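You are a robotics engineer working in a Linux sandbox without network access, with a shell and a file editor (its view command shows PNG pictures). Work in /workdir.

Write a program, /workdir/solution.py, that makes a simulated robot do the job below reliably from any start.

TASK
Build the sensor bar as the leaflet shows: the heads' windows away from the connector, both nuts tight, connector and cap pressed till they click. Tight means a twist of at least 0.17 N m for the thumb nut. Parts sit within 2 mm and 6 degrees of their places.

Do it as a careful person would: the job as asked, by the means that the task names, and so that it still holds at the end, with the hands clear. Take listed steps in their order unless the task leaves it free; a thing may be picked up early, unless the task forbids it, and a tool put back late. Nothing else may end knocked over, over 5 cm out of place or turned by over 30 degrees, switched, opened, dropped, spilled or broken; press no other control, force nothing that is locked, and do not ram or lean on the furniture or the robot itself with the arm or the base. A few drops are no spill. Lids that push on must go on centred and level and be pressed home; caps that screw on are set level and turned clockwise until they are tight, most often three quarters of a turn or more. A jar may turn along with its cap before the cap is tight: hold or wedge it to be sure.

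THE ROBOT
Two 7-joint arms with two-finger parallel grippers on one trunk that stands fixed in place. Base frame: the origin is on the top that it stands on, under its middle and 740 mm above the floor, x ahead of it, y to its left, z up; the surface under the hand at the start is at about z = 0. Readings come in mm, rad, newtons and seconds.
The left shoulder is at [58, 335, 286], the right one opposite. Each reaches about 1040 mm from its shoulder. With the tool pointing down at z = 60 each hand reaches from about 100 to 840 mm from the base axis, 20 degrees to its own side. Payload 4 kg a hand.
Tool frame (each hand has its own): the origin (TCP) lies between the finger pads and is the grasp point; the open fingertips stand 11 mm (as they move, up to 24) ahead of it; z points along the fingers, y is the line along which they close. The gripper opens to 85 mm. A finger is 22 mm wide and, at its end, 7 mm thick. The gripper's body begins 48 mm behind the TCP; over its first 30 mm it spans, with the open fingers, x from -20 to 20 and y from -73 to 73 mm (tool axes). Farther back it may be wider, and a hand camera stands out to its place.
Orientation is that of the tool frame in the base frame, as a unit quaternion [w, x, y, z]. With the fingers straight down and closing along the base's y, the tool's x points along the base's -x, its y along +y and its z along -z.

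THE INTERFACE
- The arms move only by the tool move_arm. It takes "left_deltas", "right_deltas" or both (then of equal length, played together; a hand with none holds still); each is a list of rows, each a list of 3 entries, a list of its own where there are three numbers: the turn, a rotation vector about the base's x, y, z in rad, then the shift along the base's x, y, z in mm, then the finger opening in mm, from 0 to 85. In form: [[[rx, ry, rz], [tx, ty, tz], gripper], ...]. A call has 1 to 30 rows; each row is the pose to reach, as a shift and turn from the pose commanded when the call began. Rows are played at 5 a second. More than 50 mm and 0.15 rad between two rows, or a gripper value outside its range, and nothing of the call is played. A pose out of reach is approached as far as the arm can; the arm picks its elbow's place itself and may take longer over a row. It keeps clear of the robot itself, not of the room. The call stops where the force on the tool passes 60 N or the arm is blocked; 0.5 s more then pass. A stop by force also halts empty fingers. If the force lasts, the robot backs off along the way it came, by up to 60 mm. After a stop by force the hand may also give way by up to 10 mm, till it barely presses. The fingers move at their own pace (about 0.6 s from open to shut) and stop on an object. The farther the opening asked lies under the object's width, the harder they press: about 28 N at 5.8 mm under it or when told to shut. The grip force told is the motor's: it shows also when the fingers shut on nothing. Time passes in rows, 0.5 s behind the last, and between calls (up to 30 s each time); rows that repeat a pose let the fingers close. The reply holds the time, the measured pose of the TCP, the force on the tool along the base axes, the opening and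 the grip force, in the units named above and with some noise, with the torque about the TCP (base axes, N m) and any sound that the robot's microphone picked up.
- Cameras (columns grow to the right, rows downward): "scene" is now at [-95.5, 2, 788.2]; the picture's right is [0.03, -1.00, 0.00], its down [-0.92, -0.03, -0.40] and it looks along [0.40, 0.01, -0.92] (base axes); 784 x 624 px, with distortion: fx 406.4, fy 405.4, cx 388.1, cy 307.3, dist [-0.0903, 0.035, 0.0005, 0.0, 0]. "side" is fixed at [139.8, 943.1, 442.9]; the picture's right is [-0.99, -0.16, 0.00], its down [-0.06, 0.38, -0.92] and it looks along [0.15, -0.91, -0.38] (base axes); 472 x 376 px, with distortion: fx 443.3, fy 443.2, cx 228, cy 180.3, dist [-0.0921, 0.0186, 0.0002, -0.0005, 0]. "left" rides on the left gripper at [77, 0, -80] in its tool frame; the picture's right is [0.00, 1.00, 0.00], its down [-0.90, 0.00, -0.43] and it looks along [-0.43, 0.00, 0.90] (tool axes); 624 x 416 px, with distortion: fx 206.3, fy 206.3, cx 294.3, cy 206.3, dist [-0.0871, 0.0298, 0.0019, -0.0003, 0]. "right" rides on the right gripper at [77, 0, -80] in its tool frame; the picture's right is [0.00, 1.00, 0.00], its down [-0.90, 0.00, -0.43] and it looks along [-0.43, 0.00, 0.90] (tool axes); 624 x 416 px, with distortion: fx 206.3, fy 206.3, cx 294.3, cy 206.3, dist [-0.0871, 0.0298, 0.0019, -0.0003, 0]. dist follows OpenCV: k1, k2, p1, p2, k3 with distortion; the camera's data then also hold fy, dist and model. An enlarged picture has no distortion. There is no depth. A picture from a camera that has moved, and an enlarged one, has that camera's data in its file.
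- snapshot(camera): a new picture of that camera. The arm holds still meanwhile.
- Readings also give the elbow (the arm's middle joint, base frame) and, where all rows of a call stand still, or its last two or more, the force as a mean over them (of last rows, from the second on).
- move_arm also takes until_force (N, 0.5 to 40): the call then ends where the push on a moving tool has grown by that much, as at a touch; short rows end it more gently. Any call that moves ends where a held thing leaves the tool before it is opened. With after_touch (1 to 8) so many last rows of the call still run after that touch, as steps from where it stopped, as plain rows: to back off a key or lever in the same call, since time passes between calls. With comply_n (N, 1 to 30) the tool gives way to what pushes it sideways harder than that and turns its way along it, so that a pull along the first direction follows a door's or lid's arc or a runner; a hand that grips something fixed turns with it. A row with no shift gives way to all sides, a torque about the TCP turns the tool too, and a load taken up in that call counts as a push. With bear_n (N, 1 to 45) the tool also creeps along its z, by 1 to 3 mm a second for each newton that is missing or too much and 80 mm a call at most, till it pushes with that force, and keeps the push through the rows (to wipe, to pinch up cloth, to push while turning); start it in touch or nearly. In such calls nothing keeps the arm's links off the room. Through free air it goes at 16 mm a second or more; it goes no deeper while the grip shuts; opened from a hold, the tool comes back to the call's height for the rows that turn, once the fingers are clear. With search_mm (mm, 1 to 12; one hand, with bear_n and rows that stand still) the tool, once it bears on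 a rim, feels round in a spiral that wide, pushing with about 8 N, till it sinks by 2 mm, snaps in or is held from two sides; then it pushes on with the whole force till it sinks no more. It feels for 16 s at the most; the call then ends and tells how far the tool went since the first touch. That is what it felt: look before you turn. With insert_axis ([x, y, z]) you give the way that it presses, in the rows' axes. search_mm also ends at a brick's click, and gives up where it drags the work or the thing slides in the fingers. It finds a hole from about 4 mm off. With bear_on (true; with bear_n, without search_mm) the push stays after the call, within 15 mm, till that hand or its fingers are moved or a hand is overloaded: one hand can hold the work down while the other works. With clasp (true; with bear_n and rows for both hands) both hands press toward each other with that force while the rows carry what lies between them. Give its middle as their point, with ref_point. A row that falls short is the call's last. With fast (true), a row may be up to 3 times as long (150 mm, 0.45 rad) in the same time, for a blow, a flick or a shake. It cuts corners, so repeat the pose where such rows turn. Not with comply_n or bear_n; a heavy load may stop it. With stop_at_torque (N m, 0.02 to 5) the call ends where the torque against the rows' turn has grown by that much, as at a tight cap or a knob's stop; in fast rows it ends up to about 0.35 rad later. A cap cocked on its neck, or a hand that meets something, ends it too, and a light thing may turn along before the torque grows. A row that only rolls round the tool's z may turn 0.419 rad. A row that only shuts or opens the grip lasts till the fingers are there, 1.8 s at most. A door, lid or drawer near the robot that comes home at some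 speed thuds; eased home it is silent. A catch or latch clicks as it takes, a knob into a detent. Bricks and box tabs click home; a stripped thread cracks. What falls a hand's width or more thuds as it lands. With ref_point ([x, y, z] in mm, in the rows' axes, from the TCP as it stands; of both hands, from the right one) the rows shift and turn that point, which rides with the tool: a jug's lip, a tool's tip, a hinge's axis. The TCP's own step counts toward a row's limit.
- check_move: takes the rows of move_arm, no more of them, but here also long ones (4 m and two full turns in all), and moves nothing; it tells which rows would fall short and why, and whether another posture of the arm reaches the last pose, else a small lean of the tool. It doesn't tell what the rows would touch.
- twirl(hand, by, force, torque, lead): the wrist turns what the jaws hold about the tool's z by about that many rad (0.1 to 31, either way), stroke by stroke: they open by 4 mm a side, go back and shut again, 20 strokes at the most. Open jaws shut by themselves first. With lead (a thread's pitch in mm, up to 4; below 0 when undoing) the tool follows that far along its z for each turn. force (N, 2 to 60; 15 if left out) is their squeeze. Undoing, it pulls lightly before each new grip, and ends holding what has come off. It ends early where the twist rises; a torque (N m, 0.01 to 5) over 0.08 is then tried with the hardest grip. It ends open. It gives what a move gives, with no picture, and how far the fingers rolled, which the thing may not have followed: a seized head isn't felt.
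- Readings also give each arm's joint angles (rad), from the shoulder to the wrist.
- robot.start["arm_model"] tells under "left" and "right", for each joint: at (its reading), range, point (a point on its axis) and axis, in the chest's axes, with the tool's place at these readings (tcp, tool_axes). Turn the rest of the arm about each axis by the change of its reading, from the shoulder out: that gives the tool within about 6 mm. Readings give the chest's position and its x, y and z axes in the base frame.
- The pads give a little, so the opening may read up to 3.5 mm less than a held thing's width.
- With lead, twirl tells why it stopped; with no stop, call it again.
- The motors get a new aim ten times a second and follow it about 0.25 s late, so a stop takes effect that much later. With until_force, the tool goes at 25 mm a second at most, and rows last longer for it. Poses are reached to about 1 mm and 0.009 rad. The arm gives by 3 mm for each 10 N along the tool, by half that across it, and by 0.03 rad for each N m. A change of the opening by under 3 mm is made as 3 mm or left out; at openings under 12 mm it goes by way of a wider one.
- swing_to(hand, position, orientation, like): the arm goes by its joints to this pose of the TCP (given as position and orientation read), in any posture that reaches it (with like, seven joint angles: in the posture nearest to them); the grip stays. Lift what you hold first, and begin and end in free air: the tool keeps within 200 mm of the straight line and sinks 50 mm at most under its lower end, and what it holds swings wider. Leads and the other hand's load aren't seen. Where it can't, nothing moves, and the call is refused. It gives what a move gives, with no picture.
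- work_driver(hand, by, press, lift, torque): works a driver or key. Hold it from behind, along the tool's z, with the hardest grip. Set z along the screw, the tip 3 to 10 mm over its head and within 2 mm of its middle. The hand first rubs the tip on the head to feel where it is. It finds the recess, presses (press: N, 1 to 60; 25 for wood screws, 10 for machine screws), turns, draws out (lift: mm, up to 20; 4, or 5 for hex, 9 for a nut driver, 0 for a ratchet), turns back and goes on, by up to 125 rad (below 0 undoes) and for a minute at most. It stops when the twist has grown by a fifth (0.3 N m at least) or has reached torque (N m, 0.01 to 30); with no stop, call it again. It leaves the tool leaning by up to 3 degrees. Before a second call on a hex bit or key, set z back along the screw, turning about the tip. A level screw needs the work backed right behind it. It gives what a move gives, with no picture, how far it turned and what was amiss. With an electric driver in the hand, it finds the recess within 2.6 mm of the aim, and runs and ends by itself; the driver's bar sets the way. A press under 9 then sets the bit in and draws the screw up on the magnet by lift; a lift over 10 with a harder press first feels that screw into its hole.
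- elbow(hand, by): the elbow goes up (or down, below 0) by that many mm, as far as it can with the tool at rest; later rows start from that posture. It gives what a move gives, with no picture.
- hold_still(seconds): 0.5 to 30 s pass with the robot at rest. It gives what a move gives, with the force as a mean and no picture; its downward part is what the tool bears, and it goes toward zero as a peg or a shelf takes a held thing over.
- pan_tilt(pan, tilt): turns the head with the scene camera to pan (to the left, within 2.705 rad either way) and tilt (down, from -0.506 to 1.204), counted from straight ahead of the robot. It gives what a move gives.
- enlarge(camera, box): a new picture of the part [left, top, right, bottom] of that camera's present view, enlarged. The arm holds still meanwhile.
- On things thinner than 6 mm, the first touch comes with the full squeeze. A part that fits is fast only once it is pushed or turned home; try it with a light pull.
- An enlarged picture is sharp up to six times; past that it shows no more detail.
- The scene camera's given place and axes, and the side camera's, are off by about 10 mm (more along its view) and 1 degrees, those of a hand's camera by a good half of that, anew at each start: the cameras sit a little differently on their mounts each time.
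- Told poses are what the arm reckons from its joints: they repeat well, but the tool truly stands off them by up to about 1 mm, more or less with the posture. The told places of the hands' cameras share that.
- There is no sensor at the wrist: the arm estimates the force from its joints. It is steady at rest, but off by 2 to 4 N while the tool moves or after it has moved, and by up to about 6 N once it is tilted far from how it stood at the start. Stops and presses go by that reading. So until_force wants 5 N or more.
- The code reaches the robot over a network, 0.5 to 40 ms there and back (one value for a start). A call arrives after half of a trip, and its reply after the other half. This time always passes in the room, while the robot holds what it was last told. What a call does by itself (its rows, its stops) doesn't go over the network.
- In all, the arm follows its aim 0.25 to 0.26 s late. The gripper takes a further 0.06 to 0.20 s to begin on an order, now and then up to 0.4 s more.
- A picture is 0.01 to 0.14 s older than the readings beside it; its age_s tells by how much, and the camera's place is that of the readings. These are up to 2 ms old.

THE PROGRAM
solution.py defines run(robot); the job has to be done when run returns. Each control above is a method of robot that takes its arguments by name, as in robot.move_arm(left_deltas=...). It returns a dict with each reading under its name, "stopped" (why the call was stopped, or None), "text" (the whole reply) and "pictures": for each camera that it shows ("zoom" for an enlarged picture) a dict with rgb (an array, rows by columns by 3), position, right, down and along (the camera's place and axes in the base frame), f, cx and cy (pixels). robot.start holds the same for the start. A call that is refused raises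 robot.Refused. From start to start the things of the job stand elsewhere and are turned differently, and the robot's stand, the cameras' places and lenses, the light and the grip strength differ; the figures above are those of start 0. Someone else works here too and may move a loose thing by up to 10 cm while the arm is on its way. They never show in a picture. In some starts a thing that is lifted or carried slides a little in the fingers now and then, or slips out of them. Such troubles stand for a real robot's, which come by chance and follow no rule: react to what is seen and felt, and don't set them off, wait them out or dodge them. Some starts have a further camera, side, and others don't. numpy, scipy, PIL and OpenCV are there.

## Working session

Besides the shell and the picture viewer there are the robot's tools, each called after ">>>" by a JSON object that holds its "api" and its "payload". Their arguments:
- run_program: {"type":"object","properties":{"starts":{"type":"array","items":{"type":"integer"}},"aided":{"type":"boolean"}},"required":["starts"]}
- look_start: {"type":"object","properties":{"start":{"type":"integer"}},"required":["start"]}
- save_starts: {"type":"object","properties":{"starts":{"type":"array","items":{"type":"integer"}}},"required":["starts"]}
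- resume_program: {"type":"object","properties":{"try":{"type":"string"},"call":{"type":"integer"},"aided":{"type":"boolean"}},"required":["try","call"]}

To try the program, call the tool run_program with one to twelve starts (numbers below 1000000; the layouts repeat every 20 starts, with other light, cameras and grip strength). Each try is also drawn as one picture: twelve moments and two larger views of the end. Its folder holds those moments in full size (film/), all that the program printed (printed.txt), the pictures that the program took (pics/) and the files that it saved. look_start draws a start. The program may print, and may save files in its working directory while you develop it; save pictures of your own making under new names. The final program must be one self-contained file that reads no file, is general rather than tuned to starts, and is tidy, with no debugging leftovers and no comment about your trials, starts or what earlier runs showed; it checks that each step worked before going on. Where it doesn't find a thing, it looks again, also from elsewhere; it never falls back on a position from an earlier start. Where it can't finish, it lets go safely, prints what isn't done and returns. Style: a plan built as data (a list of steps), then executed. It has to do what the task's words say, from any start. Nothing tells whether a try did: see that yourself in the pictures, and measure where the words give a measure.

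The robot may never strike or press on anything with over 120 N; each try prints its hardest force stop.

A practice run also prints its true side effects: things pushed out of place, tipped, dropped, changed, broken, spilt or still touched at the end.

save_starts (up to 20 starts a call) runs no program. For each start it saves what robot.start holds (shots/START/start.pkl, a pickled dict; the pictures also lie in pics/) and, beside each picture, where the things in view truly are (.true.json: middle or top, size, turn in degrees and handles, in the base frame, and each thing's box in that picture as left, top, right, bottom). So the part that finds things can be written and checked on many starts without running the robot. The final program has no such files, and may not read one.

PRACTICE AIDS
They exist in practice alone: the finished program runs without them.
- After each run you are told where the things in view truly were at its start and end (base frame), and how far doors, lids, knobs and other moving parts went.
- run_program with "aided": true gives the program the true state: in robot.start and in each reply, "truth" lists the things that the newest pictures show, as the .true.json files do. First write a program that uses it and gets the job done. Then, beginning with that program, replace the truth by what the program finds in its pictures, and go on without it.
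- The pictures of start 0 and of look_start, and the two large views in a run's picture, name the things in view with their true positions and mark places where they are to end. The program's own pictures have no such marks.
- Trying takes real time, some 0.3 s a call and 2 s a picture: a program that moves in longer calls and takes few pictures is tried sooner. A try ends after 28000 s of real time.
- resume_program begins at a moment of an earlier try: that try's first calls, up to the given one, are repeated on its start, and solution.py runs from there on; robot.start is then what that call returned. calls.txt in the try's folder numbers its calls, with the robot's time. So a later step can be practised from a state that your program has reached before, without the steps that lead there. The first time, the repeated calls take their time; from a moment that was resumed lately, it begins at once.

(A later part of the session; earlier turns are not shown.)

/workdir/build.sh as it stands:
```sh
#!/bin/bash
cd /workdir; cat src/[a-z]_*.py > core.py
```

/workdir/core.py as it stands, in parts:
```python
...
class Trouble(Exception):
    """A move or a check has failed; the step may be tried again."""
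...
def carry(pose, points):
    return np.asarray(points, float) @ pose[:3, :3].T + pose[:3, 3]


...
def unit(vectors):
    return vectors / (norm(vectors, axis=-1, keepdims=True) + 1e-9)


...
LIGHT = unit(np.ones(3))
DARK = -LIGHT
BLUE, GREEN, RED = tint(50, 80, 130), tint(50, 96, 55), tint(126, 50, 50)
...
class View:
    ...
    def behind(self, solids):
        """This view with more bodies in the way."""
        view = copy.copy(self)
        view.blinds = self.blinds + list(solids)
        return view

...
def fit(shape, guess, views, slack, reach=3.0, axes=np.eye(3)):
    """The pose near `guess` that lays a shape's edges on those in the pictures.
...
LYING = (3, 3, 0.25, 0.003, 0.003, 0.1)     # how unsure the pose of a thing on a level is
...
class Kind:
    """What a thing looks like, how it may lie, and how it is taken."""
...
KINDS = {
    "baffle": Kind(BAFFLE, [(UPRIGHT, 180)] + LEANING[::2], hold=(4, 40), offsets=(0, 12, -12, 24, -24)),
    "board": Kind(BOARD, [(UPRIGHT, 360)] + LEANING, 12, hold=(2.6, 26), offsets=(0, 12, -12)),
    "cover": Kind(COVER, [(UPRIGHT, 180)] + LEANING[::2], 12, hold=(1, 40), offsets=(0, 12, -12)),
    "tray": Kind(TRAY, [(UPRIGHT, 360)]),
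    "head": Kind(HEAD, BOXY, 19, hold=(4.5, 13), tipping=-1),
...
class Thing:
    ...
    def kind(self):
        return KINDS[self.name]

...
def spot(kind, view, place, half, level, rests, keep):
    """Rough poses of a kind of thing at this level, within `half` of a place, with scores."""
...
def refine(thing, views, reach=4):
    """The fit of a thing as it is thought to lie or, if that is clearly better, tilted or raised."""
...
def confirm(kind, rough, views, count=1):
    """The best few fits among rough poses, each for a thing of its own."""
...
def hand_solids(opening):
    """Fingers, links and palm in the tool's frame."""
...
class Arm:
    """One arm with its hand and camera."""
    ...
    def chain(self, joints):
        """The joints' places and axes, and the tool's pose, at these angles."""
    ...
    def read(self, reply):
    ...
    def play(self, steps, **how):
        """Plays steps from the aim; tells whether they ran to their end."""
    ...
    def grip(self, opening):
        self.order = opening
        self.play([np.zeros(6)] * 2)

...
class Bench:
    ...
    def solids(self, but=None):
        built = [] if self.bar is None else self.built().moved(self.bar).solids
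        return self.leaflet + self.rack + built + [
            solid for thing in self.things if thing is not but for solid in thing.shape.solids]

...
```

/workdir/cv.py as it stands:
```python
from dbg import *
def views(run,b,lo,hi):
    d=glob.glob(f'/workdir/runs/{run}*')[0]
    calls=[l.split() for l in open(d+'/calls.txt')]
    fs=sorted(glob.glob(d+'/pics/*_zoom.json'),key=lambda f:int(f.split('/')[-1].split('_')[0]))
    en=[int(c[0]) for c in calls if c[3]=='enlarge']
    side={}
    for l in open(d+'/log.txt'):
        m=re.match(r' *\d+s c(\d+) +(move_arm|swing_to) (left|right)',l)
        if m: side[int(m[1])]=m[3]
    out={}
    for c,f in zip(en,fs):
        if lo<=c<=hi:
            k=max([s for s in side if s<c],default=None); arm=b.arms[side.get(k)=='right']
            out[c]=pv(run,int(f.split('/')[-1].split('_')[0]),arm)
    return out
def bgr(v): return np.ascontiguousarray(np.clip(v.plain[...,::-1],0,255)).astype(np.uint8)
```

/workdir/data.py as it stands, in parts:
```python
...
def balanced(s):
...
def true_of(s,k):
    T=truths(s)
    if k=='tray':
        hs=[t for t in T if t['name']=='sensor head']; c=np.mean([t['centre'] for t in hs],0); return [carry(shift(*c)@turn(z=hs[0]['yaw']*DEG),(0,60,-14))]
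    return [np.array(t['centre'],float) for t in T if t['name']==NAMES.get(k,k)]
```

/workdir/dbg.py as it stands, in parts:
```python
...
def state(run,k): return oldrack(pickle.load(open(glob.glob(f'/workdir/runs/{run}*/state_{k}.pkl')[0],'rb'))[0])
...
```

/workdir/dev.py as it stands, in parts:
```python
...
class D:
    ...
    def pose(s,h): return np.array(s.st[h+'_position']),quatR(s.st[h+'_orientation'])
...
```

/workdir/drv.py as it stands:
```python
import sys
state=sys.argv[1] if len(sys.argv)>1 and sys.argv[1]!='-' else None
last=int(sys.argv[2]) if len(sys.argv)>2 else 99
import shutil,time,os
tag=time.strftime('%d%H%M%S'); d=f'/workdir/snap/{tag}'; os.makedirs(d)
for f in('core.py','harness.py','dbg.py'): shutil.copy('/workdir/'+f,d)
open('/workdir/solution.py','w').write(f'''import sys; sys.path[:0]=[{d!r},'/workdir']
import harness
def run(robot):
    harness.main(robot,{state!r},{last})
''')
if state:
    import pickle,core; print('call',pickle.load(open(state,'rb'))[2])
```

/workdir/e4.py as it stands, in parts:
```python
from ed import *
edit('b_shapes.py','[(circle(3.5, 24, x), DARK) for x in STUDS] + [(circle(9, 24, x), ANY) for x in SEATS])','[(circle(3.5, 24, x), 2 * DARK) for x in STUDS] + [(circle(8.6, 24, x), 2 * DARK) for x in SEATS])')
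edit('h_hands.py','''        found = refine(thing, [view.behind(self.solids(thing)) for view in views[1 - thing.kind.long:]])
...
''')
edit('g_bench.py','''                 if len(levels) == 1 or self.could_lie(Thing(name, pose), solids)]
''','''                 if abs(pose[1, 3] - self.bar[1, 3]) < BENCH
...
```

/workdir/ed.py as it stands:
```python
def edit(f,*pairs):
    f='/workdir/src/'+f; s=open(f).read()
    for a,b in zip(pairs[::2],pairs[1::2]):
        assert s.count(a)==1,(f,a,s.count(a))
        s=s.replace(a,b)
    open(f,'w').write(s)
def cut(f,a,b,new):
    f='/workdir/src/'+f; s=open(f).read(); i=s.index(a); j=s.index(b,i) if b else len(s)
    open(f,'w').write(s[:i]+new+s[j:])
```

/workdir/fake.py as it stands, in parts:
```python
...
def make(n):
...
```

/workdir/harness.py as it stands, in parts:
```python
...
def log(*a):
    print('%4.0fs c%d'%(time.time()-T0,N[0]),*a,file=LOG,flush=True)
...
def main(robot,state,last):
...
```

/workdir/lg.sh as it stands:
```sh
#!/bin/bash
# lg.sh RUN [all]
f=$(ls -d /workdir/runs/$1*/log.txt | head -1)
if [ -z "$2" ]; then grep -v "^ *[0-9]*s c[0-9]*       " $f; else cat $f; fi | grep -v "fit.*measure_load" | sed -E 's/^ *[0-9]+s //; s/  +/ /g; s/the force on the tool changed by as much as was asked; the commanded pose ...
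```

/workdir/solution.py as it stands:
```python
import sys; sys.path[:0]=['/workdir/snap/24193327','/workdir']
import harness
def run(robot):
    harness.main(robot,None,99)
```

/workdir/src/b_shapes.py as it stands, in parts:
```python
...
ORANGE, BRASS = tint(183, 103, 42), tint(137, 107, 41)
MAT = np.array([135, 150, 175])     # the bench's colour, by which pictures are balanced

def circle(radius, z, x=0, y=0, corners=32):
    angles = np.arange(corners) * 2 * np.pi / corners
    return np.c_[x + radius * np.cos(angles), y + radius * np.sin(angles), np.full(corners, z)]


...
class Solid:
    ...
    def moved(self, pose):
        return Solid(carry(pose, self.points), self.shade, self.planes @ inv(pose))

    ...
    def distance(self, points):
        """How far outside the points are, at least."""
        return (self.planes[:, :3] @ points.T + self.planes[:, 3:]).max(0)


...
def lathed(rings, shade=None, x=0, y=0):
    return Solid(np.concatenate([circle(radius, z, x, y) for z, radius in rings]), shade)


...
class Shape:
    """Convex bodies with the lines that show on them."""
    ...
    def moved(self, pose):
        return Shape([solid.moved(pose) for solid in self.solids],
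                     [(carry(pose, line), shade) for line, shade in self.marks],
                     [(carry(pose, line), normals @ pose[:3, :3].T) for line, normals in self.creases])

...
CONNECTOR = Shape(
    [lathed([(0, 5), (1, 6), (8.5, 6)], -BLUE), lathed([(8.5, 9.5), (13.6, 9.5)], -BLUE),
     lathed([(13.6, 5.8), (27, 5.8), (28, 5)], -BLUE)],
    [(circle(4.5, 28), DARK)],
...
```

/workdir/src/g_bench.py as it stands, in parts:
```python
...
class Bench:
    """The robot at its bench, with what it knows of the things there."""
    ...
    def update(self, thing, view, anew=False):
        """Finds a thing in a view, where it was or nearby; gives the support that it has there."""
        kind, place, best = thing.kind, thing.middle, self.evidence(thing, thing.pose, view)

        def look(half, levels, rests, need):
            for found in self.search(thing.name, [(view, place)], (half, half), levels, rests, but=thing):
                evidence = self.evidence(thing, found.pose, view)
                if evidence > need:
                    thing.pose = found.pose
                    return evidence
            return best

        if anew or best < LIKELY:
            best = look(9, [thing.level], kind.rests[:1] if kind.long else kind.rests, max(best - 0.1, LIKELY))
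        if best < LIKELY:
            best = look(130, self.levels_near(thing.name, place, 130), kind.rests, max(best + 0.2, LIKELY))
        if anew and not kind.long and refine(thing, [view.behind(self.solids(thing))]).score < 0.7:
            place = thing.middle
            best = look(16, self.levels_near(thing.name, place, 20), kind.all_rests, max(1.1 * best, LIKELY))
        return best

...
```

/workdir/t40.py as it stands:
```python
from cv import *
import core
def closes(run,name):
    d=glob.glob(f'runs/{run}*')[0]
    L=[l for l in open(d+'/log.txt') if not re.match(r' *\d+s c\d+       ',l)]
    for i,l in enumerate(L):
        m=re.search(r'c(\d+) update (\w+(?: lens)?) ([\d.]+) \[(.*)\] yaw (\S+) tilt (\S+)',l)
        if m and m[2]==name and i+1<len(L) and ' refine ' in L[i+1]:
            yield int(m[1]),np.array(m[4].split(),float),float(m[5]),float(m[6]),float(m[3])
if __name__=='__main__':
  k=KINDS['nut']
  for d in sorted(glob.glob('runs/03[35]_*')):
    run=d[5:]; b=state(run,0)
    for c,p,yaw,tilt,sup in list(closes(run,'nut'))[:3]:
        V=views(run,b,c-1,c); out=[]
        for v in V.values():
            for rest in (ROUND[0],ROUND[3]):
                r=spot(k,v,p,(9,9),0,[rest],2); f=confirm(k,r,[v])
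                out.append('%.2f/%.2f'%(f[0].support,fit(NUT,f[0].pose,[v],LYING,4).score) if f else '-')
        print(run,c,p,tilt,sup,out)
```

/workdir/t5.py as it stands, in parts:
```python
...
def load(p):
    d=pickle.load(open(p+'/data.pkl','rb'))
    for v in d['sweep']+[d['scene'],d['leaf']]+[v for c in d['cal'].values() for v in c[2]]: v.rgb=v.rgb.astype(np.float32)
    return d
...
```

View /workdir/v/s.png

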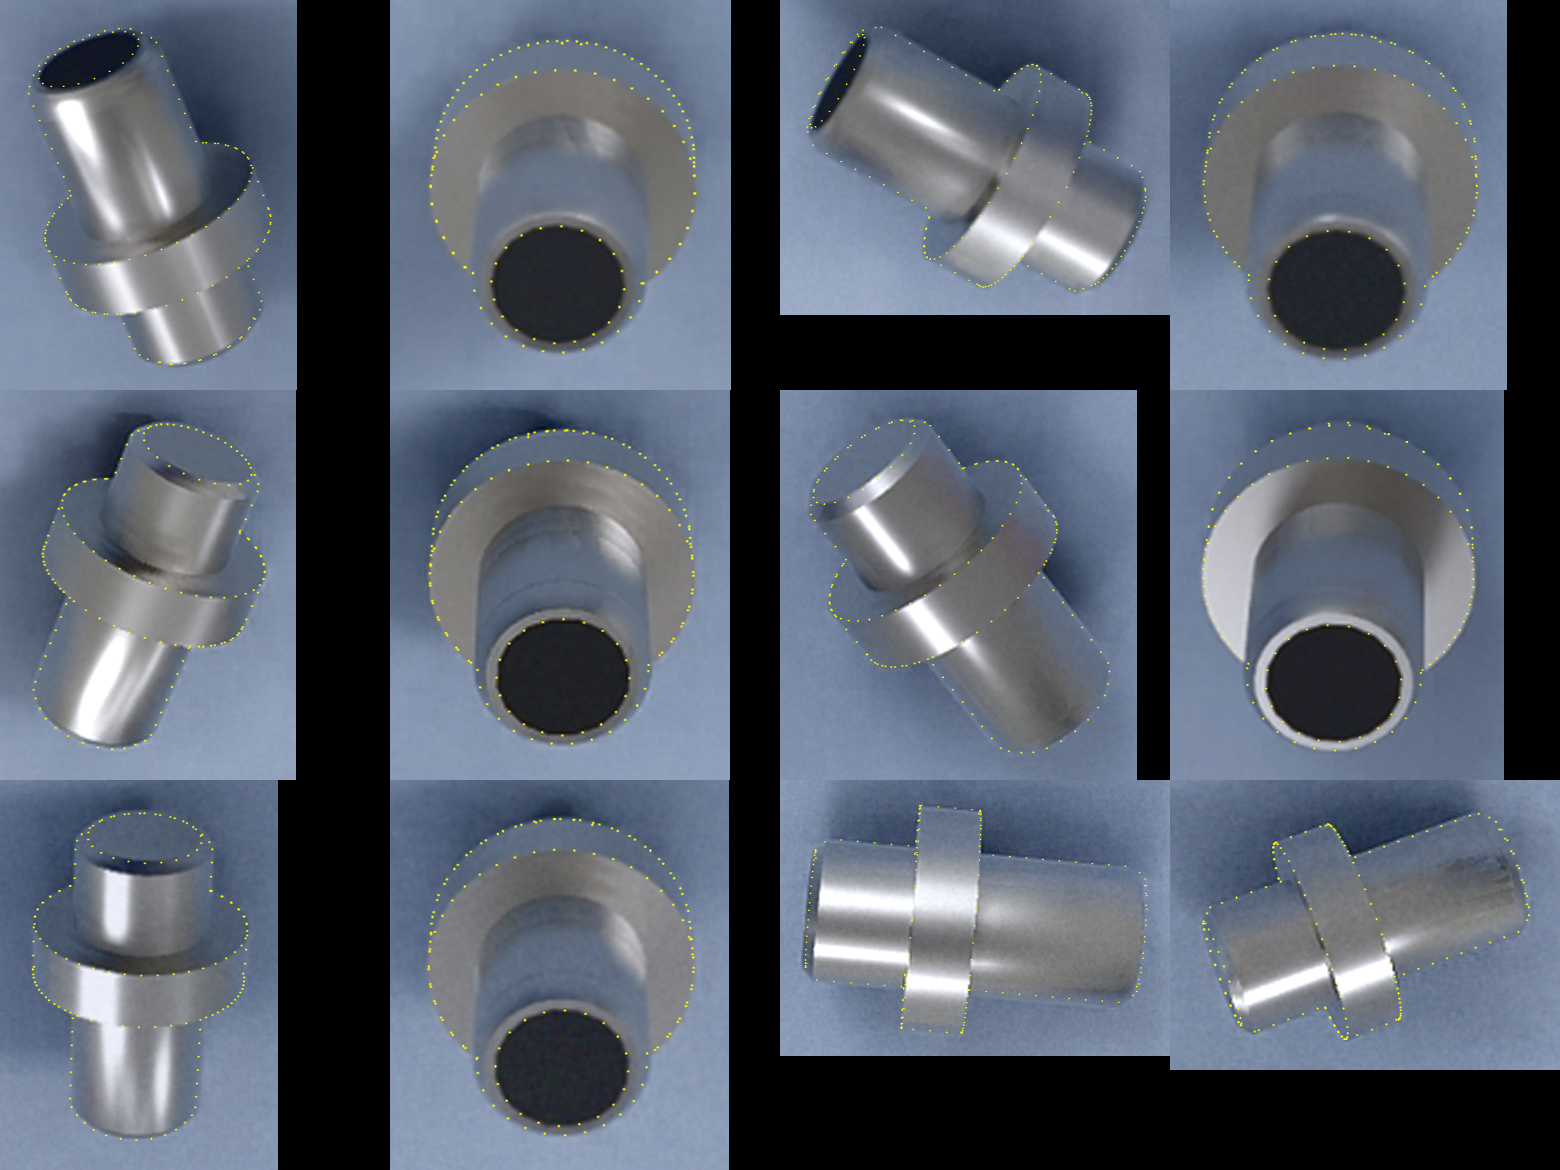

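```bash
cd /workdir && export OMP_NUM_THREADS=1 OPENBLAS_NUM_THREADS=1 && W=150 ./lg.sh 035_start335 | awk '/STEP 5 conn/{f=1} /STEP 6/{f=0} f' | grep -v "fit .* evidence\|refine" | grep "conn\|!!\|RECOV" | head -90
```

```text
c217 STEP 5 connector
c222 search connector [ 272.19 -363.43 9.5 ] yaw 31.9 tilt 90.0
c222 search connector [ 254.8 -340.65 9.5 ] yaw 36.8 tilt 90.0
c222 update connector 0.37 [ 273.76 -362.03 9.5 ] yaw 39.7 tilt 90.0
c223 search connector [ 271.83 -363.89 9.5 ] yaw 34.0 tilt 90.0
c223 update connector 0.55 [ 271.83 -363.89 9.5 ] yaw 34.0 tilt 90.0
c234 !! take the connector isn't where it was
c234 TROUBLE connector the connector isn't where it was
c234 RECOVER True
c236 STEP 5 connector
c244 search connector 
c244 search connector [ 162.43 -317.38 12.77] yaw 24.7 tilt 105.4
c244 update connector 0.49 [ 162.43 -317.38 12.77] yaw 24.7 tilt 105.4
c245 search connector [ 163.64 -316.11 12.77] yaw 19.1 tilt 105.4
c245 update connector 0.58 [ 163.64 -316.11 12.77] yaw 19.1 tilt 105.4
c247 search connector 
c247 search connector [ 165.09 -317.11 9.5 ] yaw 20.8 tilt 90.0
c247 update connector 0.00 [ 271.83 -363.89 9.5 ] yaw 34.0 tilt 90.0
c248 search connector 
c248 search connector 
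c248 update connector 0.00 [ 271.83 -363.89 9.5 ] yaw 34.0 tilt 90.0
c250 search connector [ 162.52 -317.68 12.77] yaw 24.4 tilt 105.4; [ 218.59 -274.16 21.5 ] yaw 38.5 tilt 90.0
c258 search connector 
c258 search connector [ 165.82 -316.21 12.77] yaw 20.3 tilt 105.4
c258 update connector 0.00 [ 162.52 -317.68 12.77] yaw 24.4 tilt 105.4
c259 search connector 
c259 update connector 0.51 [ 162.52 -317.68 12.77] yaw 24.4 tilt 105.4
c261 search connector 
c261 search connector [ 180.23 -337.55 12.77] yaw -128.5 tilt 105.4
c261 update connector 0.00 [ 218.59 -274.16 21.5 ] yaw 38.5 tilt 90.0
c262 search connector 
c262 search connector 
c262 update connector 0.00 [ 218.59 -274.16 21.5 ] yaw 38.5 tilt 90.0
c285 search connector [ 165.76 -315.14 12.77] yaw 5.9 tilt 105.4; [ 41.84 -22.27 12.77] yaw -55.1 tilt 105.4; [-11.7 -42.24 12.77] yaw -106.3 tilt 105
c295 search connector 
c295 search connector [ 166.1 -316.48 12.77] yaw 20.3 tilt 105.4
c295 update connector 0.00 [ 165.76 -315.14 12.77] yaw 5.9 tilt 105.4
c296 search connector 
c296 update connector 0.53 [ 165.76 -315.14 12.77] yaw 5.9 tilt 105.4
c311 search connector 
c311 search connector [-11.9 -5.83 9.5 ] yaw 90.1 tilt 90.0
c311 update connector 0.00 [ 41.84 -22.27 12.77] yaw -55.1 tilt 105.4
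c312 search connector 
c312 search connector 
c312 update connector 0.00 [ 41.84 -22.27 12.77] yaw -55.1 tilt 105.4
c322 search connector [ 165.76 -315.14 12.77] yaw 5.9 tilt 105.4; [267.42 335.31 24.77] yaw -102.7 tilt 105.4; [ 41.84 -22.27 12.77] yaw -55.1 tilt 10
c329 search connector 
c329 search connector [ 166.8 -316.88 12.77] yaw 6.8 tilt 105.4
c329 update connector 0.00 [ 165.76 -315.14 12.77] yaw 5.9 tilt 105.4
c330 search connector [ 165.72 -316.75 12.77] yaw 19.4 tilt 105.4
c330 update connector 0.47 [ 165.72 -316.75 12.77] yaw 19.4 tilt 105.4
c333 search connector 
c333 search connector [246.82 338.38 21.8 ] yaw 77.4 tilt 90.0
c333 update connector 0.00 [267.42 335.31 24.77] yaw -102.7 tilt 105.4
c334 search connector 
c334 search connector [244.07 339.13 24.77] yaw 78.5 tilt 105.4
c334 update connector 0.00 [267.42 335.31 24.77] yaw -102.7 tilt 105.4
c346 search connector 
c346 search connector [-22.21 -11.54 12.77] yaw -100.7 tilt 105.4
c346 update connector 0.00 [ 41.84 -22.27 12.77] yaw -55.1 tilt 105.4
c347 search connector 
c347 search connector 
c347 update connector 0.00 [ 41.84 -22.27 12.77] yaw -55.1 tilt 105.4
c354 search connector [ 163.25 -316.59 12.77] yaw 21.1 tilt 105.4
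c362 search connector 
c362 search connector [ 167.63 -317.52 12.77] yaw 5.0 tilt 105.4
c362 update connector 0.00 [ 163.25 -316.59 12.77] yaw 21.1 tilt 105.4
c363 search connector [ 165.77 -316.45 12.77] yaw 19.5 tilt 105.4
c363 update connector 0.59 [ 165.77 -316.45 12.77] yaw 19.5 tilt 105.4
c386 search connector [ 160.76 -316.35 12.77] yaw 30.1 tilt 105.4; [ 37.21 -24.07 12.77] yaw -52.2 tilt 105.4; [ 19.74 -38.21 12.77] yaw -78.5 tilt 10
c396 search connector [ 165.84 -315.73 12.77] yaw 21.0 tilt 105.4
c396 search connector [ 167.26 -317.83 12.77] yaw 6.8 tilt 105.4
c396 update connector 0.00 [ 160.76 -316.35 12.77] yaw 30.1 tilt 105.4
c397 search connector [ 165.94 -316.57 12.77] yaw 19.5 tilt 105.4
c397 update connector 0.60 [ 165.94 -316.57 12.77] yaw 19.5 tilt 105.4
c412 search connector 
c412 search connector [-24.81 -42.49 12.77] yaw -97.5 tilt 105.4
c412 update connector 0.00 [ 37.21 -24.07 12.77] yaw -52.2 tilt 105.4
c413 search connector 
c413 search connector 
c413 update connector 0.00 [ 37.21 -24.07 12.77] yaw -52.2 tilt 105.4
c427 search connector 
c427 search connector [23.43 58.07 9.5 ] yaw 13.4 tilt 90.0
c427 update connector 0.00 [ 19.74 -38.21 12.77] yaw -78.5 tilt 105.4
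c428 search connector 
c428 search connector 
c428 update connector 0.00 [ 19.74 -38.21 12.77] yaw -78.5 tilt 105.4
c428 search connector [ 160.76 -316.35 12.77] yaw 30.1 tilt 105.4; [330.87 73.16 27.77] yaw -10.1 tilt 105.4; [ 37.21 -24.07 12.77] yaw -52.2 tilt 105
c432 search connector [ 165.93 -315.86 12.77] yaw 21.3 tilt 105.4
c432 search connector [ 163.58 -319.45 12.77] yaw 32.0 tilt 105.4
```

```bash
cd /workdir && export OMP_NUM_THREADS=1 OPENBLAS_NUM_THREADS=1 && cat > t49.py <<'E'
from cv import *
from t40 import closes
D=pickle.load(open('conn.pkl','rb'))
def C(sh,cr=((0,5),(8.5,9.5),(13.6,9.5)),rt=5.8,hole=4.5):
    return Shape([lathed([(0,5),(1,6),(8.5,6)],sh),lathed([(8.5,9.5),(13.6,9.5)],sh),lathed([(13.6,rt),(27,rt),(28,5)],sh)],[(circle(hole,28),DARK)],[(circle(r,z),np.zeros((0,3))) for z,r in cr])
M={'now':C(-BLUE),'2x':C(-2*BLUE),'3x':C(-3*BLUE),'2x+L':C(-2*BLUE+.5*LIGHT),'3x+L':C(-3*BLUE+LIGHT),'2x r6':C(-2*BLUE,rt=6),'2x cr':C(-2*BLUE,((1,6),(8.5,9.5),(13.6,9.5))),'2x cr2':C(-2*BLUE,((8.5,9.5),(13.6,9.5)))}
F=[]
for run in ('033_start302','033_start305','035_start339','035_start330'):
    b=state(run,0)
    for n in ('head','cover','nut','board'):
        for c,p,*_ in list(closes(run,n))[:1]:
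            for v in views(run,b,c,c).values(): v.blinds=[s.moved(v.tool) for s in hand_solids(25)]; F.append((v,p))
for n,m in M.items():
    r=np.array([(f.score,f.support) for f in (fit(m,p,[v],LYING,4) for v,p in D if p[2,2]<.5)])
    k=Kind(m,KINDS['connector'].rests); fs=[]
    for v,p in F:
        f=confirm(k,spot(k,v,p,(25,25),p[2],k.rests,2),[v])
        g=fit(m,f[0].pose,[v],LYING,4) if f else None
        fs.append(g.support if g else 0)
    print(n,'score',np.percentile(r[:,0],[0,25,50,90]),'sup',np.percentile(r[:,1],[0,25,50,90]),'false',np.sort(fs)[::-1][:7],flush=True)
E
python3 t49.py
```

```text
now score [0.37 0.47 0.5  0.54] sup [0.44 0.62 0.7  0.81] false [0.42 0.4  0.36 0.   0.   0.   0.  ]
2x score [0.46 0.56 0.58 0.63] sup [0.61 0.8  0.87 0.95] false [0.47 0.46 0.38 0.38 0.31 0.   0.  ]
3x score [0.53 0.58 0.64 0.69] sup [0.73 0.86 0.96 1.05] false [0.5  0.5  0.4  0.4  0.34 0.34 0.34]
2x+L score [0.48 0.59 0.61 0.66] sup [0.67 0.85 0.9  1.  ] false [0.44 0.43 0.37 0.36 0.35 0.   0.  ]
3x+L score [0.48 0.61 0.64 0.69] sup [0.68 0.88 0.97 1.05] false [0.51 0.46 0.43 0.42 0.4  0.38 0.38]
2x r6 score [0.46 0.51 0.58 0.61] sup [0.6  0.73 0.85 0.93] false [0.53 0.46 0.39 0.37 0.34 0.32 0.27]
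2x cr score [0.49 0.55 0.59 0.64] sup [0.65 0.75 0.86 0.98] false [0.48 0.48 0.41 0.38 0.34 0.3  0.  ]
2x cr2 score [0.46 0.52 0.58 0.62] sup [0.57 0.69 0.77 0.89] false [0.47 0.46 0.38 0.38 0.36 0.   0.  ]
```

```bash
cd /workdir && export OMP_NUM_THREADS=1 OPENBLAS_NUM_THREADS=1 && cat > t50.py <<'E'
from data import *
import core
cv2.setNumThreads(1)
def C(sh,cr=((0,5),(8.5,9.5),(13.6,9.5)),rt=5.8,hole=4.5):
    return Shape([lathed([(0,5),(1,6),(8.5,6)],sh),lathed([(8.5,9.5),(13.6,9.5)],sh),lathed([(13.6,rt),(27,rt),(28,5)],sh)],[(circle(hole,28),DARK)],[(circle(r,z),np.zeros((0,3))) for z,r in cr])
M={'now':C(-BLUE),'2x+L':C(-2*BLUE+.5*LIGHT),'3x':C(-3*BLUE)}
import fake
for s in map(int,sys.argv[1:]):
    d=balanced(s); b=fake.make(s); T=true_of(s,'connector'); b.things=[t for t in b.things if t.name!='connector']; S=b.solids()
    views=[(v.behind(S),np.array(v.cell)) for v in d['sweep']]; out=[]
    for n,m in M.items():
        k=Kind(m,KINDS['connector'].rests)
        rough=[x for v,p in views for x in spot(k,v,p,(190,280),0,k.rests,3) if abs(x[1][1,3]-b.bar[1,3])<650]
        fs=confirm(k,rough,[v for v,_ in views],2)
        out.append(n+' '+' '.join('%.2f%s'%(f.support,'*' if T and norm(carry(f.pose,k.middle)[:2]-T[0][:2])<8 else '') for f in fs))
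    print(s,' | '.join(out),flush=True)
E
(timeout 560 python3 t50.py 0 1 2 3 4 5 6 7 8 9 > /tmp/a 2>&1 & timeout 560 python3 t50.py 10 11 12 13 14 15 16 17 18 19 > /tmp/b 2>&1; wait); cat /tmp/a /tmp/b
```

```text
0 now 0.88* 0.48 | 2x+L 0.83* 0.50 | 3x 0.98* 0.63
1 now 0.74* 0.50 | 2x+L 0.75* 0.57 | 3x 0.84* 0.67
2 now 0.73* | 2x+L 0.77* 0.54 | 3x 0.93* 0.52
3 now 0.88* 0.52 | 2x+L 0.84* 0.55 | 3x 0.99* 0.65
4 now 0.82* 0.44 | 2x+L 0.90* 0.50 | 3x 0.92* 0.62
5 now 0.74* 0.51 | 2x+L 0.69* 0.48 | 3x 0.86* 0.51
6 now 0.73* | 2x+L 0.87* 0.53 | 3x 0.84* 0.50
7 now 0.61* 0.48 | 2x+L 0.62* 0.56 | 3x 0.78* 0.66
8 now 0.84* 0.44 | 2x+L 0.80* 0.48 | 3x 0.97* 0.62
10 now 0.67* | 2x+L 0.72* 0.43 | 3x 0.78* 0.48
11 now 0.79* 0.43 | 2x+L 0.90* 0.45 | 3x 0.93* 0.62
12 now 0.71* 0.49 | 2x+L 0.84* 0.51 | 3x 0.85* 0.62
13 now 0.76* 0.45 | 2x+L 0.72* 0.53 | 3x 0.88* 0.67
14 now 0.63* 0.49 | 2x+L 0.63* 0.47 | 3x 0.72* 0.67
15 now 0.71* 0.42 | 2x+L 0.72* 0.50 | 3x 0.88* 0.57
16 now 0.91* 0.49 | 2x+L 0.91* 0.54 | 3x 1.02* 0.66
17 now 0.73* 0.50 | 2x+L 0.74* 0.50 | 3x 0.79* 0.70
18 now 0.81* 0.47 | 2x+L 0.93* 0.63 | 3x 0.97* 0.68
19 now 0.59* 0.44 | 2x+L 0.69* 0.47 | 3x 0.74* 0.61
```

```bash
cd /workdir && export OMP_NUM_THREADS=1 OPENBLAS_NUM_THREADS=1 && cat > e5.py <<'E'
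from ed import *
edit('b_shapes.py','''    [lathed([(0, 5), (1, 6), (8.5, 6)], -BLUE), lathed([(8.5, 9.5), (13.6, 9.5)], -BLUE),
     lathed([(13.6, 5.8), (27, 5.8), (28, 5)], -BLUE)],''','''    [lathed([(0, 5), (1, 6), (8.5, 6)], STEEL), lathed([(8.5, 9.5), (13.6, 9.5)], STEEL),
     lathed([(13.6, 5.8), (27, 5.8), (28, 5)], STEEL)],''',
'MAT = np','STEEL = -2 * BLUE                   # it mirrors the bench, so a faint edge counts more\nMAT = np')
edit('g_bench.py','''        if anew and not kind.long and refine(thing, [view.behind(self.solids(thing))]).score < 0.7:
            place = thing.middle
''','''        place, solids = thing.middle, self.solids(thing)
        may_lean = not kind.long and any(solid.distance(place[None])[0] < kind.size for solid in solids)
        if anew and may_lean and refine(thing, [view.behind(solids)]).score < 0.7:
''')
E
python3 e5.py; ./build.sh; cat >> harness.py <<'E'

def droptest(robot,prob,names=None):
    """dev only: let go of loads on the way, to exercise the recovery"""
    rng=np.random.default_rng(int(abs(sum(robot.start['left_position'])+sum(robot.start['right_position']))*10)+int(robot.start['pictures']['scene']['rgb'].sum())%1000)
    sw=Arm.swings; cv=Bench.convey; ON=[0]; seen=collections.Counter()
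    def convey(s,arm,goals):
        n=arm.load.name; key=(n,len(s.done)); seen[key]+=1
        ON[0]=seen[key]==1+(n=='connector' and rng.random()<.5) and (not names or n.split()[-1] in names) and rng.random()<prob
        try: return cv(s,arm,goals)
        finally: ON[0]=0
    def swings(arm,postures):
        if not(ON[0] and arm.load): return sw(arm,postures)
        line=[arm.joints]+list(postures); u=rng.uniform(.15,1)*(len(line)-1); i=min(int(u),len(line)-2)
        a=line[i]+(line[i+1]-line[i])*(u-i); sw(arm,line[1:i+1]+[a]); ON[0]=0
        d=(arm.chain(line[i+1])[2]-arm.chain(line[i])[2])[:3,3]; d=unit(d*(1,1,0))*8
        log('DROP',arm.load.name,arm.pose[:3,3]); print('drop',arm.load.name,arm.pose[:3,3].round())
        load=arm.load; arm.load=None; arm.order=min(85,arm.held+14); arm.play([np.r_[d*k,0,0,0] for k in(1,2,3,3)]); arm.load=load; arm.grip(0)
        raise Trouble('dropped')
    Arm.swings=swings; Bench.convey=convey
E
python3 - <<'E'
s=open('/workdir/drv.py').read()
s=s.replace("    harness.main(","    {os.environ.get('DEV','pass')}\n    harness.main(")
open('/workdir/drv.py','w').write(s)
E
python3 drv.py runs/035_start337/state_t553.pkl
```

```text
call 553
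```

>>> {"api": "resume_program", "payload": {"try": "035_start337", "call": 553}}

```text
start 337: the program crashed; ended at 972 s after 0 calls; force stops 0; side effects: none; picture: runs/036_start337/film.png
truly, at the start (base frame, mm): circuit board middle [279.0, 330.0, 17.0], turned -92.0 degrees; light baffle middle [534.0, 328.0, 12.0], turned -90.0 degrees; cover plate middle [200.0, 337.0, 16.0], turned -92.0 degrees; sensor head middle [268.0, -180.0, 24.0], turned -99.0 degrees; red lens middle [451.0, -362.0, 8.0], turned -35.0 degrees; sensor head middle [260.0, -229.0, 24.0], turned -99.0 degrees; green lens middle [380.0, 83.0, 8.0], turned -177.0 degrees; sensor head middle [252.0, -278.0, 24.0], turned -99.0 degrees; yellow lens middle [174.0, -380.0, 8.0], turned -84.0 degrees; sensor head middle [244.0, -328.0, 24.0], turned -99.0 degrees; purple lens middle [479.0, -303.0, 8.0], turned -130.0 degrees; thumb nut middle [395.0, 136.0, 7.0], turned 117.0 degrees; thumb nut middle [306.0, -425.0, 7.0], turned 47.0 degrees; round connector middle [220.0, -89.0, 10.0], turned -92.0 degrees; connector cap middle [390.0, -82.0, 7.0], turned 1.0 degrees; leaflet middle [597.0, -1.0, 133.0], turned -96.0 degrees
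truly, at the end (base frame, mm): circuit board middle [315.0, 50.0, 24.0], turned -90.0 degrees; light baffle middle [316.0, 65.0, 33.0], turned -90.0 degrees; cover plate middle [316.0, 65.0, 49.0], turned -90.0 degrees; sensor head middle [316.0, 7.0, 31.0], turned -90.0 degrees; red lens middle [316.0, 119.0, 48.0], turned -75.0 degrees; sensor head middle [315.0, 43.0, 31.0], turned -90.0 degrees; green lens middle [316.0, 83.0, 48.0], turned -73.0 degrees; sensor head middle [315.0, 79.0, 31.0], turned -90.0 degrees; yellow lens middle [316.0, 47.0, 48.0], turned 138.0 degrees; sensor head middle [315.0, 115.0, 31.0], turned -90.0 degrees; purple lens middle [316.0, 11.0, 48.0], turned -178.0 degrees; thumb nut middle [312.0, 272.0, 13.0], turned -47.0 degrees; thumb nut middle [306.0, -425.0, 7.0], turned 47.0 degrees; round connector middle [315.0, -45.0, 27.0], turned 167.0 degrees; connector cap middle [390.0, -82.0, 7.0], turned 1.0 degrees; bar base middle [315.0, 50.0, 34.0], turned -90.0 degrees
Traceback (most recent call last):
  File "solution.py", line 5, in run
    harness.main(robot,'runs/035_start337/state_t553.pkl',99)
    ~~~~~~~~~~~~^^^^^^^^^^^^^^^^^^^^^^^^^^^^^^^^^^^^^^^^^^^^^
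  File "/workdir/snap/24210145/harness.py", line 72, in main
    b=begin(robot,state)
  File "/workdir/snap/24210145/harness.py", line 62, in begin
    b,st,N[0]=pickle.load(open(state,'rb')); b.robot=Rob(robot,st); oldrack(b)
                          ~~~~^^^^^^^^^^^^
FileNotFoundError: [Errno 2] No such file or directory: 'runs/035_start337/state_t553.pkl'
```

```bash
cd /workdir && sed -i "s|^last=|import os; state=state and os.path.abspath(state)\nlast=|" drv.py && python3 drv.py runs/035_start337/state_t553.pkl; cat solution.py
```

```text
call 553
import sys; sys.path[:0]=['/workdir/snap/24210850','/workdir']
import harness
def run(robot):
    pass
    harness.main(robot,'/workdir/runs/035_start337/state_t553.pkl',99)
```

>>> {"api": "resume_program", "payload": {"try": "035_start337", "call": 553}}

```text
start 337: the program ran to its end; ended at 1635 s after 194 calls; force stops 0; side effects: none; picture: runs/037_start337/film.png
truly, at the start (base frame, mm): circuit board middle [279.0, 330.0, 17.0], turned -92.0 degrees; light baffle middle [534.0, 328.0, 12.0], turned -90.0 degrees; cover plate middle [200.0, 337.0, 16.0], turned -92.0 degrees; sensor head middle [268.0, -180.0, 24.0], turned -99.0 degrees; red lens middle [451.0, -362.0, 8.0], turned -35.0 degrees; sensor head middle [260.0, -229.0, 24.0], turned -99.0 degrees; green lens middle [380.0, 83.0, 8.0], turned -177.0 degrees; sensor head middle [252.0, -278.0, 24.0], turned -99.0 degrees; yellow lens middle [174.0, -380.0, 8.0], turned -84.0 degrees; sensor head middle [244.0, -328.0, 24.0], turned -99.0 degrees; purple lens middle [479.0, -303.0, 8.0], turned -130.0 degrees; thumb nut middle [395.0, 136.0, 7.0], turned 117.0 degrees; thumb nut middle [306.0, -425.0, 7.0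], turned 47.0 degrees; round connector middle [220.0, -89.0, 10.0], turned -92.0 degrees; connector cap middle [390.0, -82.0, 7.0], turned 1.0 degrees; leaflet middle [597.0, -1.0, 133.0], turned -96.0 degrees
truly, at the end (base frame, mm): circuit board middle [315.0, 50.0, 24.0], turned -90.0 degrees; light baffle middle [315.0, 65.0, 33.0], turned -90.0 degrees; cover plate middle [315.0, 65.0, 49.0], turned -90.0 degrees; red lens middle [315.0, 119.0, 48.0], turned -77.0 degrees; green lens middle [315.0, 83.0, 48.0], turned -75.0 degrees; yellow lens middle [314.0, 47.0, 48.0], turned 137.0 degrees; purple lens middle [314.0, 11.0, 48.0], turned -178.0 degrees; thumb nut middle [315.0, 147.0, 60.0], turned 147.0 degrees; thumb nut middle [315.0, -17.0, 60.0], turned 2.0 degrees; round connector middle [315.0, -45.0, 26.0], turned 167.0 degrees; connector cap middle [315.0, -45.0, 37.0], turned 31.0 degrees
The sensor bar is built.
```

```bash
cd /workdir && W=150 ./lg.sh 037 | grep -v "fit " | head -50; DEV="harness.droptest(robot,0.6)" python3 drv.py -
```

```text
c555 STEP 12 nut
c557 search nut [316. 283.16 23.6 ] yaw -8.7 tilt 90.0; [315.1 280.93 11.6 ] yaw 159.9 tilt 90.0
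c559 update nut 0.70 [316. 283.16 23.6 ] yaw -8.7 tilt 90.0
c560 search nut [313.73 275.37 26. ] yaw -0.4 tilt 180.0
c560 search nut [316.94 270.93 18.16] yaw -98.2 tilt 141.4
c560 update nut 1.87 [316.94 270.93 18.16] yaw -98.2 tilt 141.4
c568 take nut left [312.58 271.15 25.57] yaw -8.2 tilt 180.0 w 23.8 op 33.8 cost -3.5
c575 measure_load [-4.28 0.24 -7.48] yaw 88.1 tilt 141.6
c582 update nut 0.89 [420. 574.57 14. ] yaw -122.4 tilt 180.0
c583 search nut [421.23 574.69 14. ] yaw -2.4 tilt 180.0
c583 update nut 1.78 [421.23 574.69 14. ] yaw -2.4 tilt 180.0
c591 take nut left [421.83 589.13 23.84] yaw -92.4 tilt 125.0 w 23.2 op 33.2 cost -4.4
c598 measure_load [ -0.11 0.07 -18.12] yaw -90.1 tilt 124.7
c605 update nut 0.65 [420. 567.57 11.6 ] yaw -0.0 tilt 90.0
c606 search nut [419.95 567.88 11.6 ] yaw -0.2 tilt 90.0
c606 update nut 1.49 [419.95 567.88 11.6 ] yaw -0.2 tilt 90.0
c614 take nut left [420.03 594.54 23.84] yaw -90.2 tilt 125.0 w 23.2 op 33.2 cost -3.9
c621 measure_load [ -4.67 0.23 -29.8 ] yaw -89.9 tilt 34.5
c628 update nut 0.98 [420. 574.57 0. ] yaw 0.2 tilt 0.0
c629 search nut [419.8 574.32 0. ] yaw 1.8 tilt 0.0
c629 update nut 1.94 [419.8 574.32 0. ] yaw 1.8 tilt 0.0
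c637 take nut left [419.8 574.32 30.06] yaw -28.2 tilt 180.0 w 24.0 op 34.0 cost -8.9
c645 measure_load [ 0.27 0.17 -30.07] yaw -0.0 tilt 0.2
c648 measure_load [ 0.26 0.18 -30.04] yaw -0.0 tilt 0.2
c651 put_in nut over goal [-0.05 -0.36 5.61]
c652 twirl 0.25 [316.2, 146.8, 87.1] ['fingers rolled: 10.001', 'strokes: 4']
c655 twirl 0.25 [315.6, 146.9, 83.4] ['fingers rolled: 10.001', 'strokes: 5']
c658 twirl 0.25 [316.1, 146.4, 82.6] ['fingers rolled: 10.001', 'strokes: 5']
c661 twirl 0.25 [315.4, 146.3, 83.4] ['fingers rolled: 8.465', 'strokes: 6', 'stopped: the twist at the wrist rose to the torque asked for']
c667 sits nut True
c667 == saved 13
c667 STEP 13 nut
c672 update tray 0.51 [ 315.4 -264.29 0. ] yaw -99.3 tilt 0.0
c672 update nut 0.81 [ 305.89 -425.82 0. ] yaw 5.0 tilt 0.0
c673 search nut [ 306.09 -424.94 0. ] yaw -1.3 tilt 0.0
c673 update nut 1.89 [ 306.09 -424.94 0. ] yaw -1.3 tilt 0.0
c681 take nut right [ 306.09 -424.94 30.06] yaw -76.3 tilt 180.0 w 24.0 op 34.0 cost -8.9
c688 measure_load [ -0.09 0.34 -29.52] yaw -0.0 tilt 0.6
c691 measure_load [ -0.11 0.38 -29.48] yaw -0.0 tilt 0.5
c694 put_in nut over goal [ 0.23 -0.15 6.02]
c695 twirl 0.25 [314.7, -17.4, 85.7] ['fingers rolled: 10.001', 'strokes: 4']
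c698 twirl 0.25 [315.1, -16.8, 81.4] ['fingers rolled: 10.001', 'strokes: 4']
c701 twirl 0.25 [314.5, -17.0, 81.4] ['fingers rolled: 10.001', 'strokes: 5']
c704 twirl 0.25 [314.8, -17.0, 81.6] ['fingers rolled: 8.151', 'strokes: 5', 'stopped: the twist at the wrist rose to the torque asked for']
c710 sits nut True
c710 == saved 14
c710 STEP 14 cap
c712 update tray 0.53 [ 315.4 -264.29 0. ] yaw -99.3 tilt 0.0
c712 update cap 0.68 [391.25 -82.45 0. ] yaw -8.0 tilt 0.0
c713 search cap [390.71 -80.79 0. ] yaw 0.2 tilt 0.0
```

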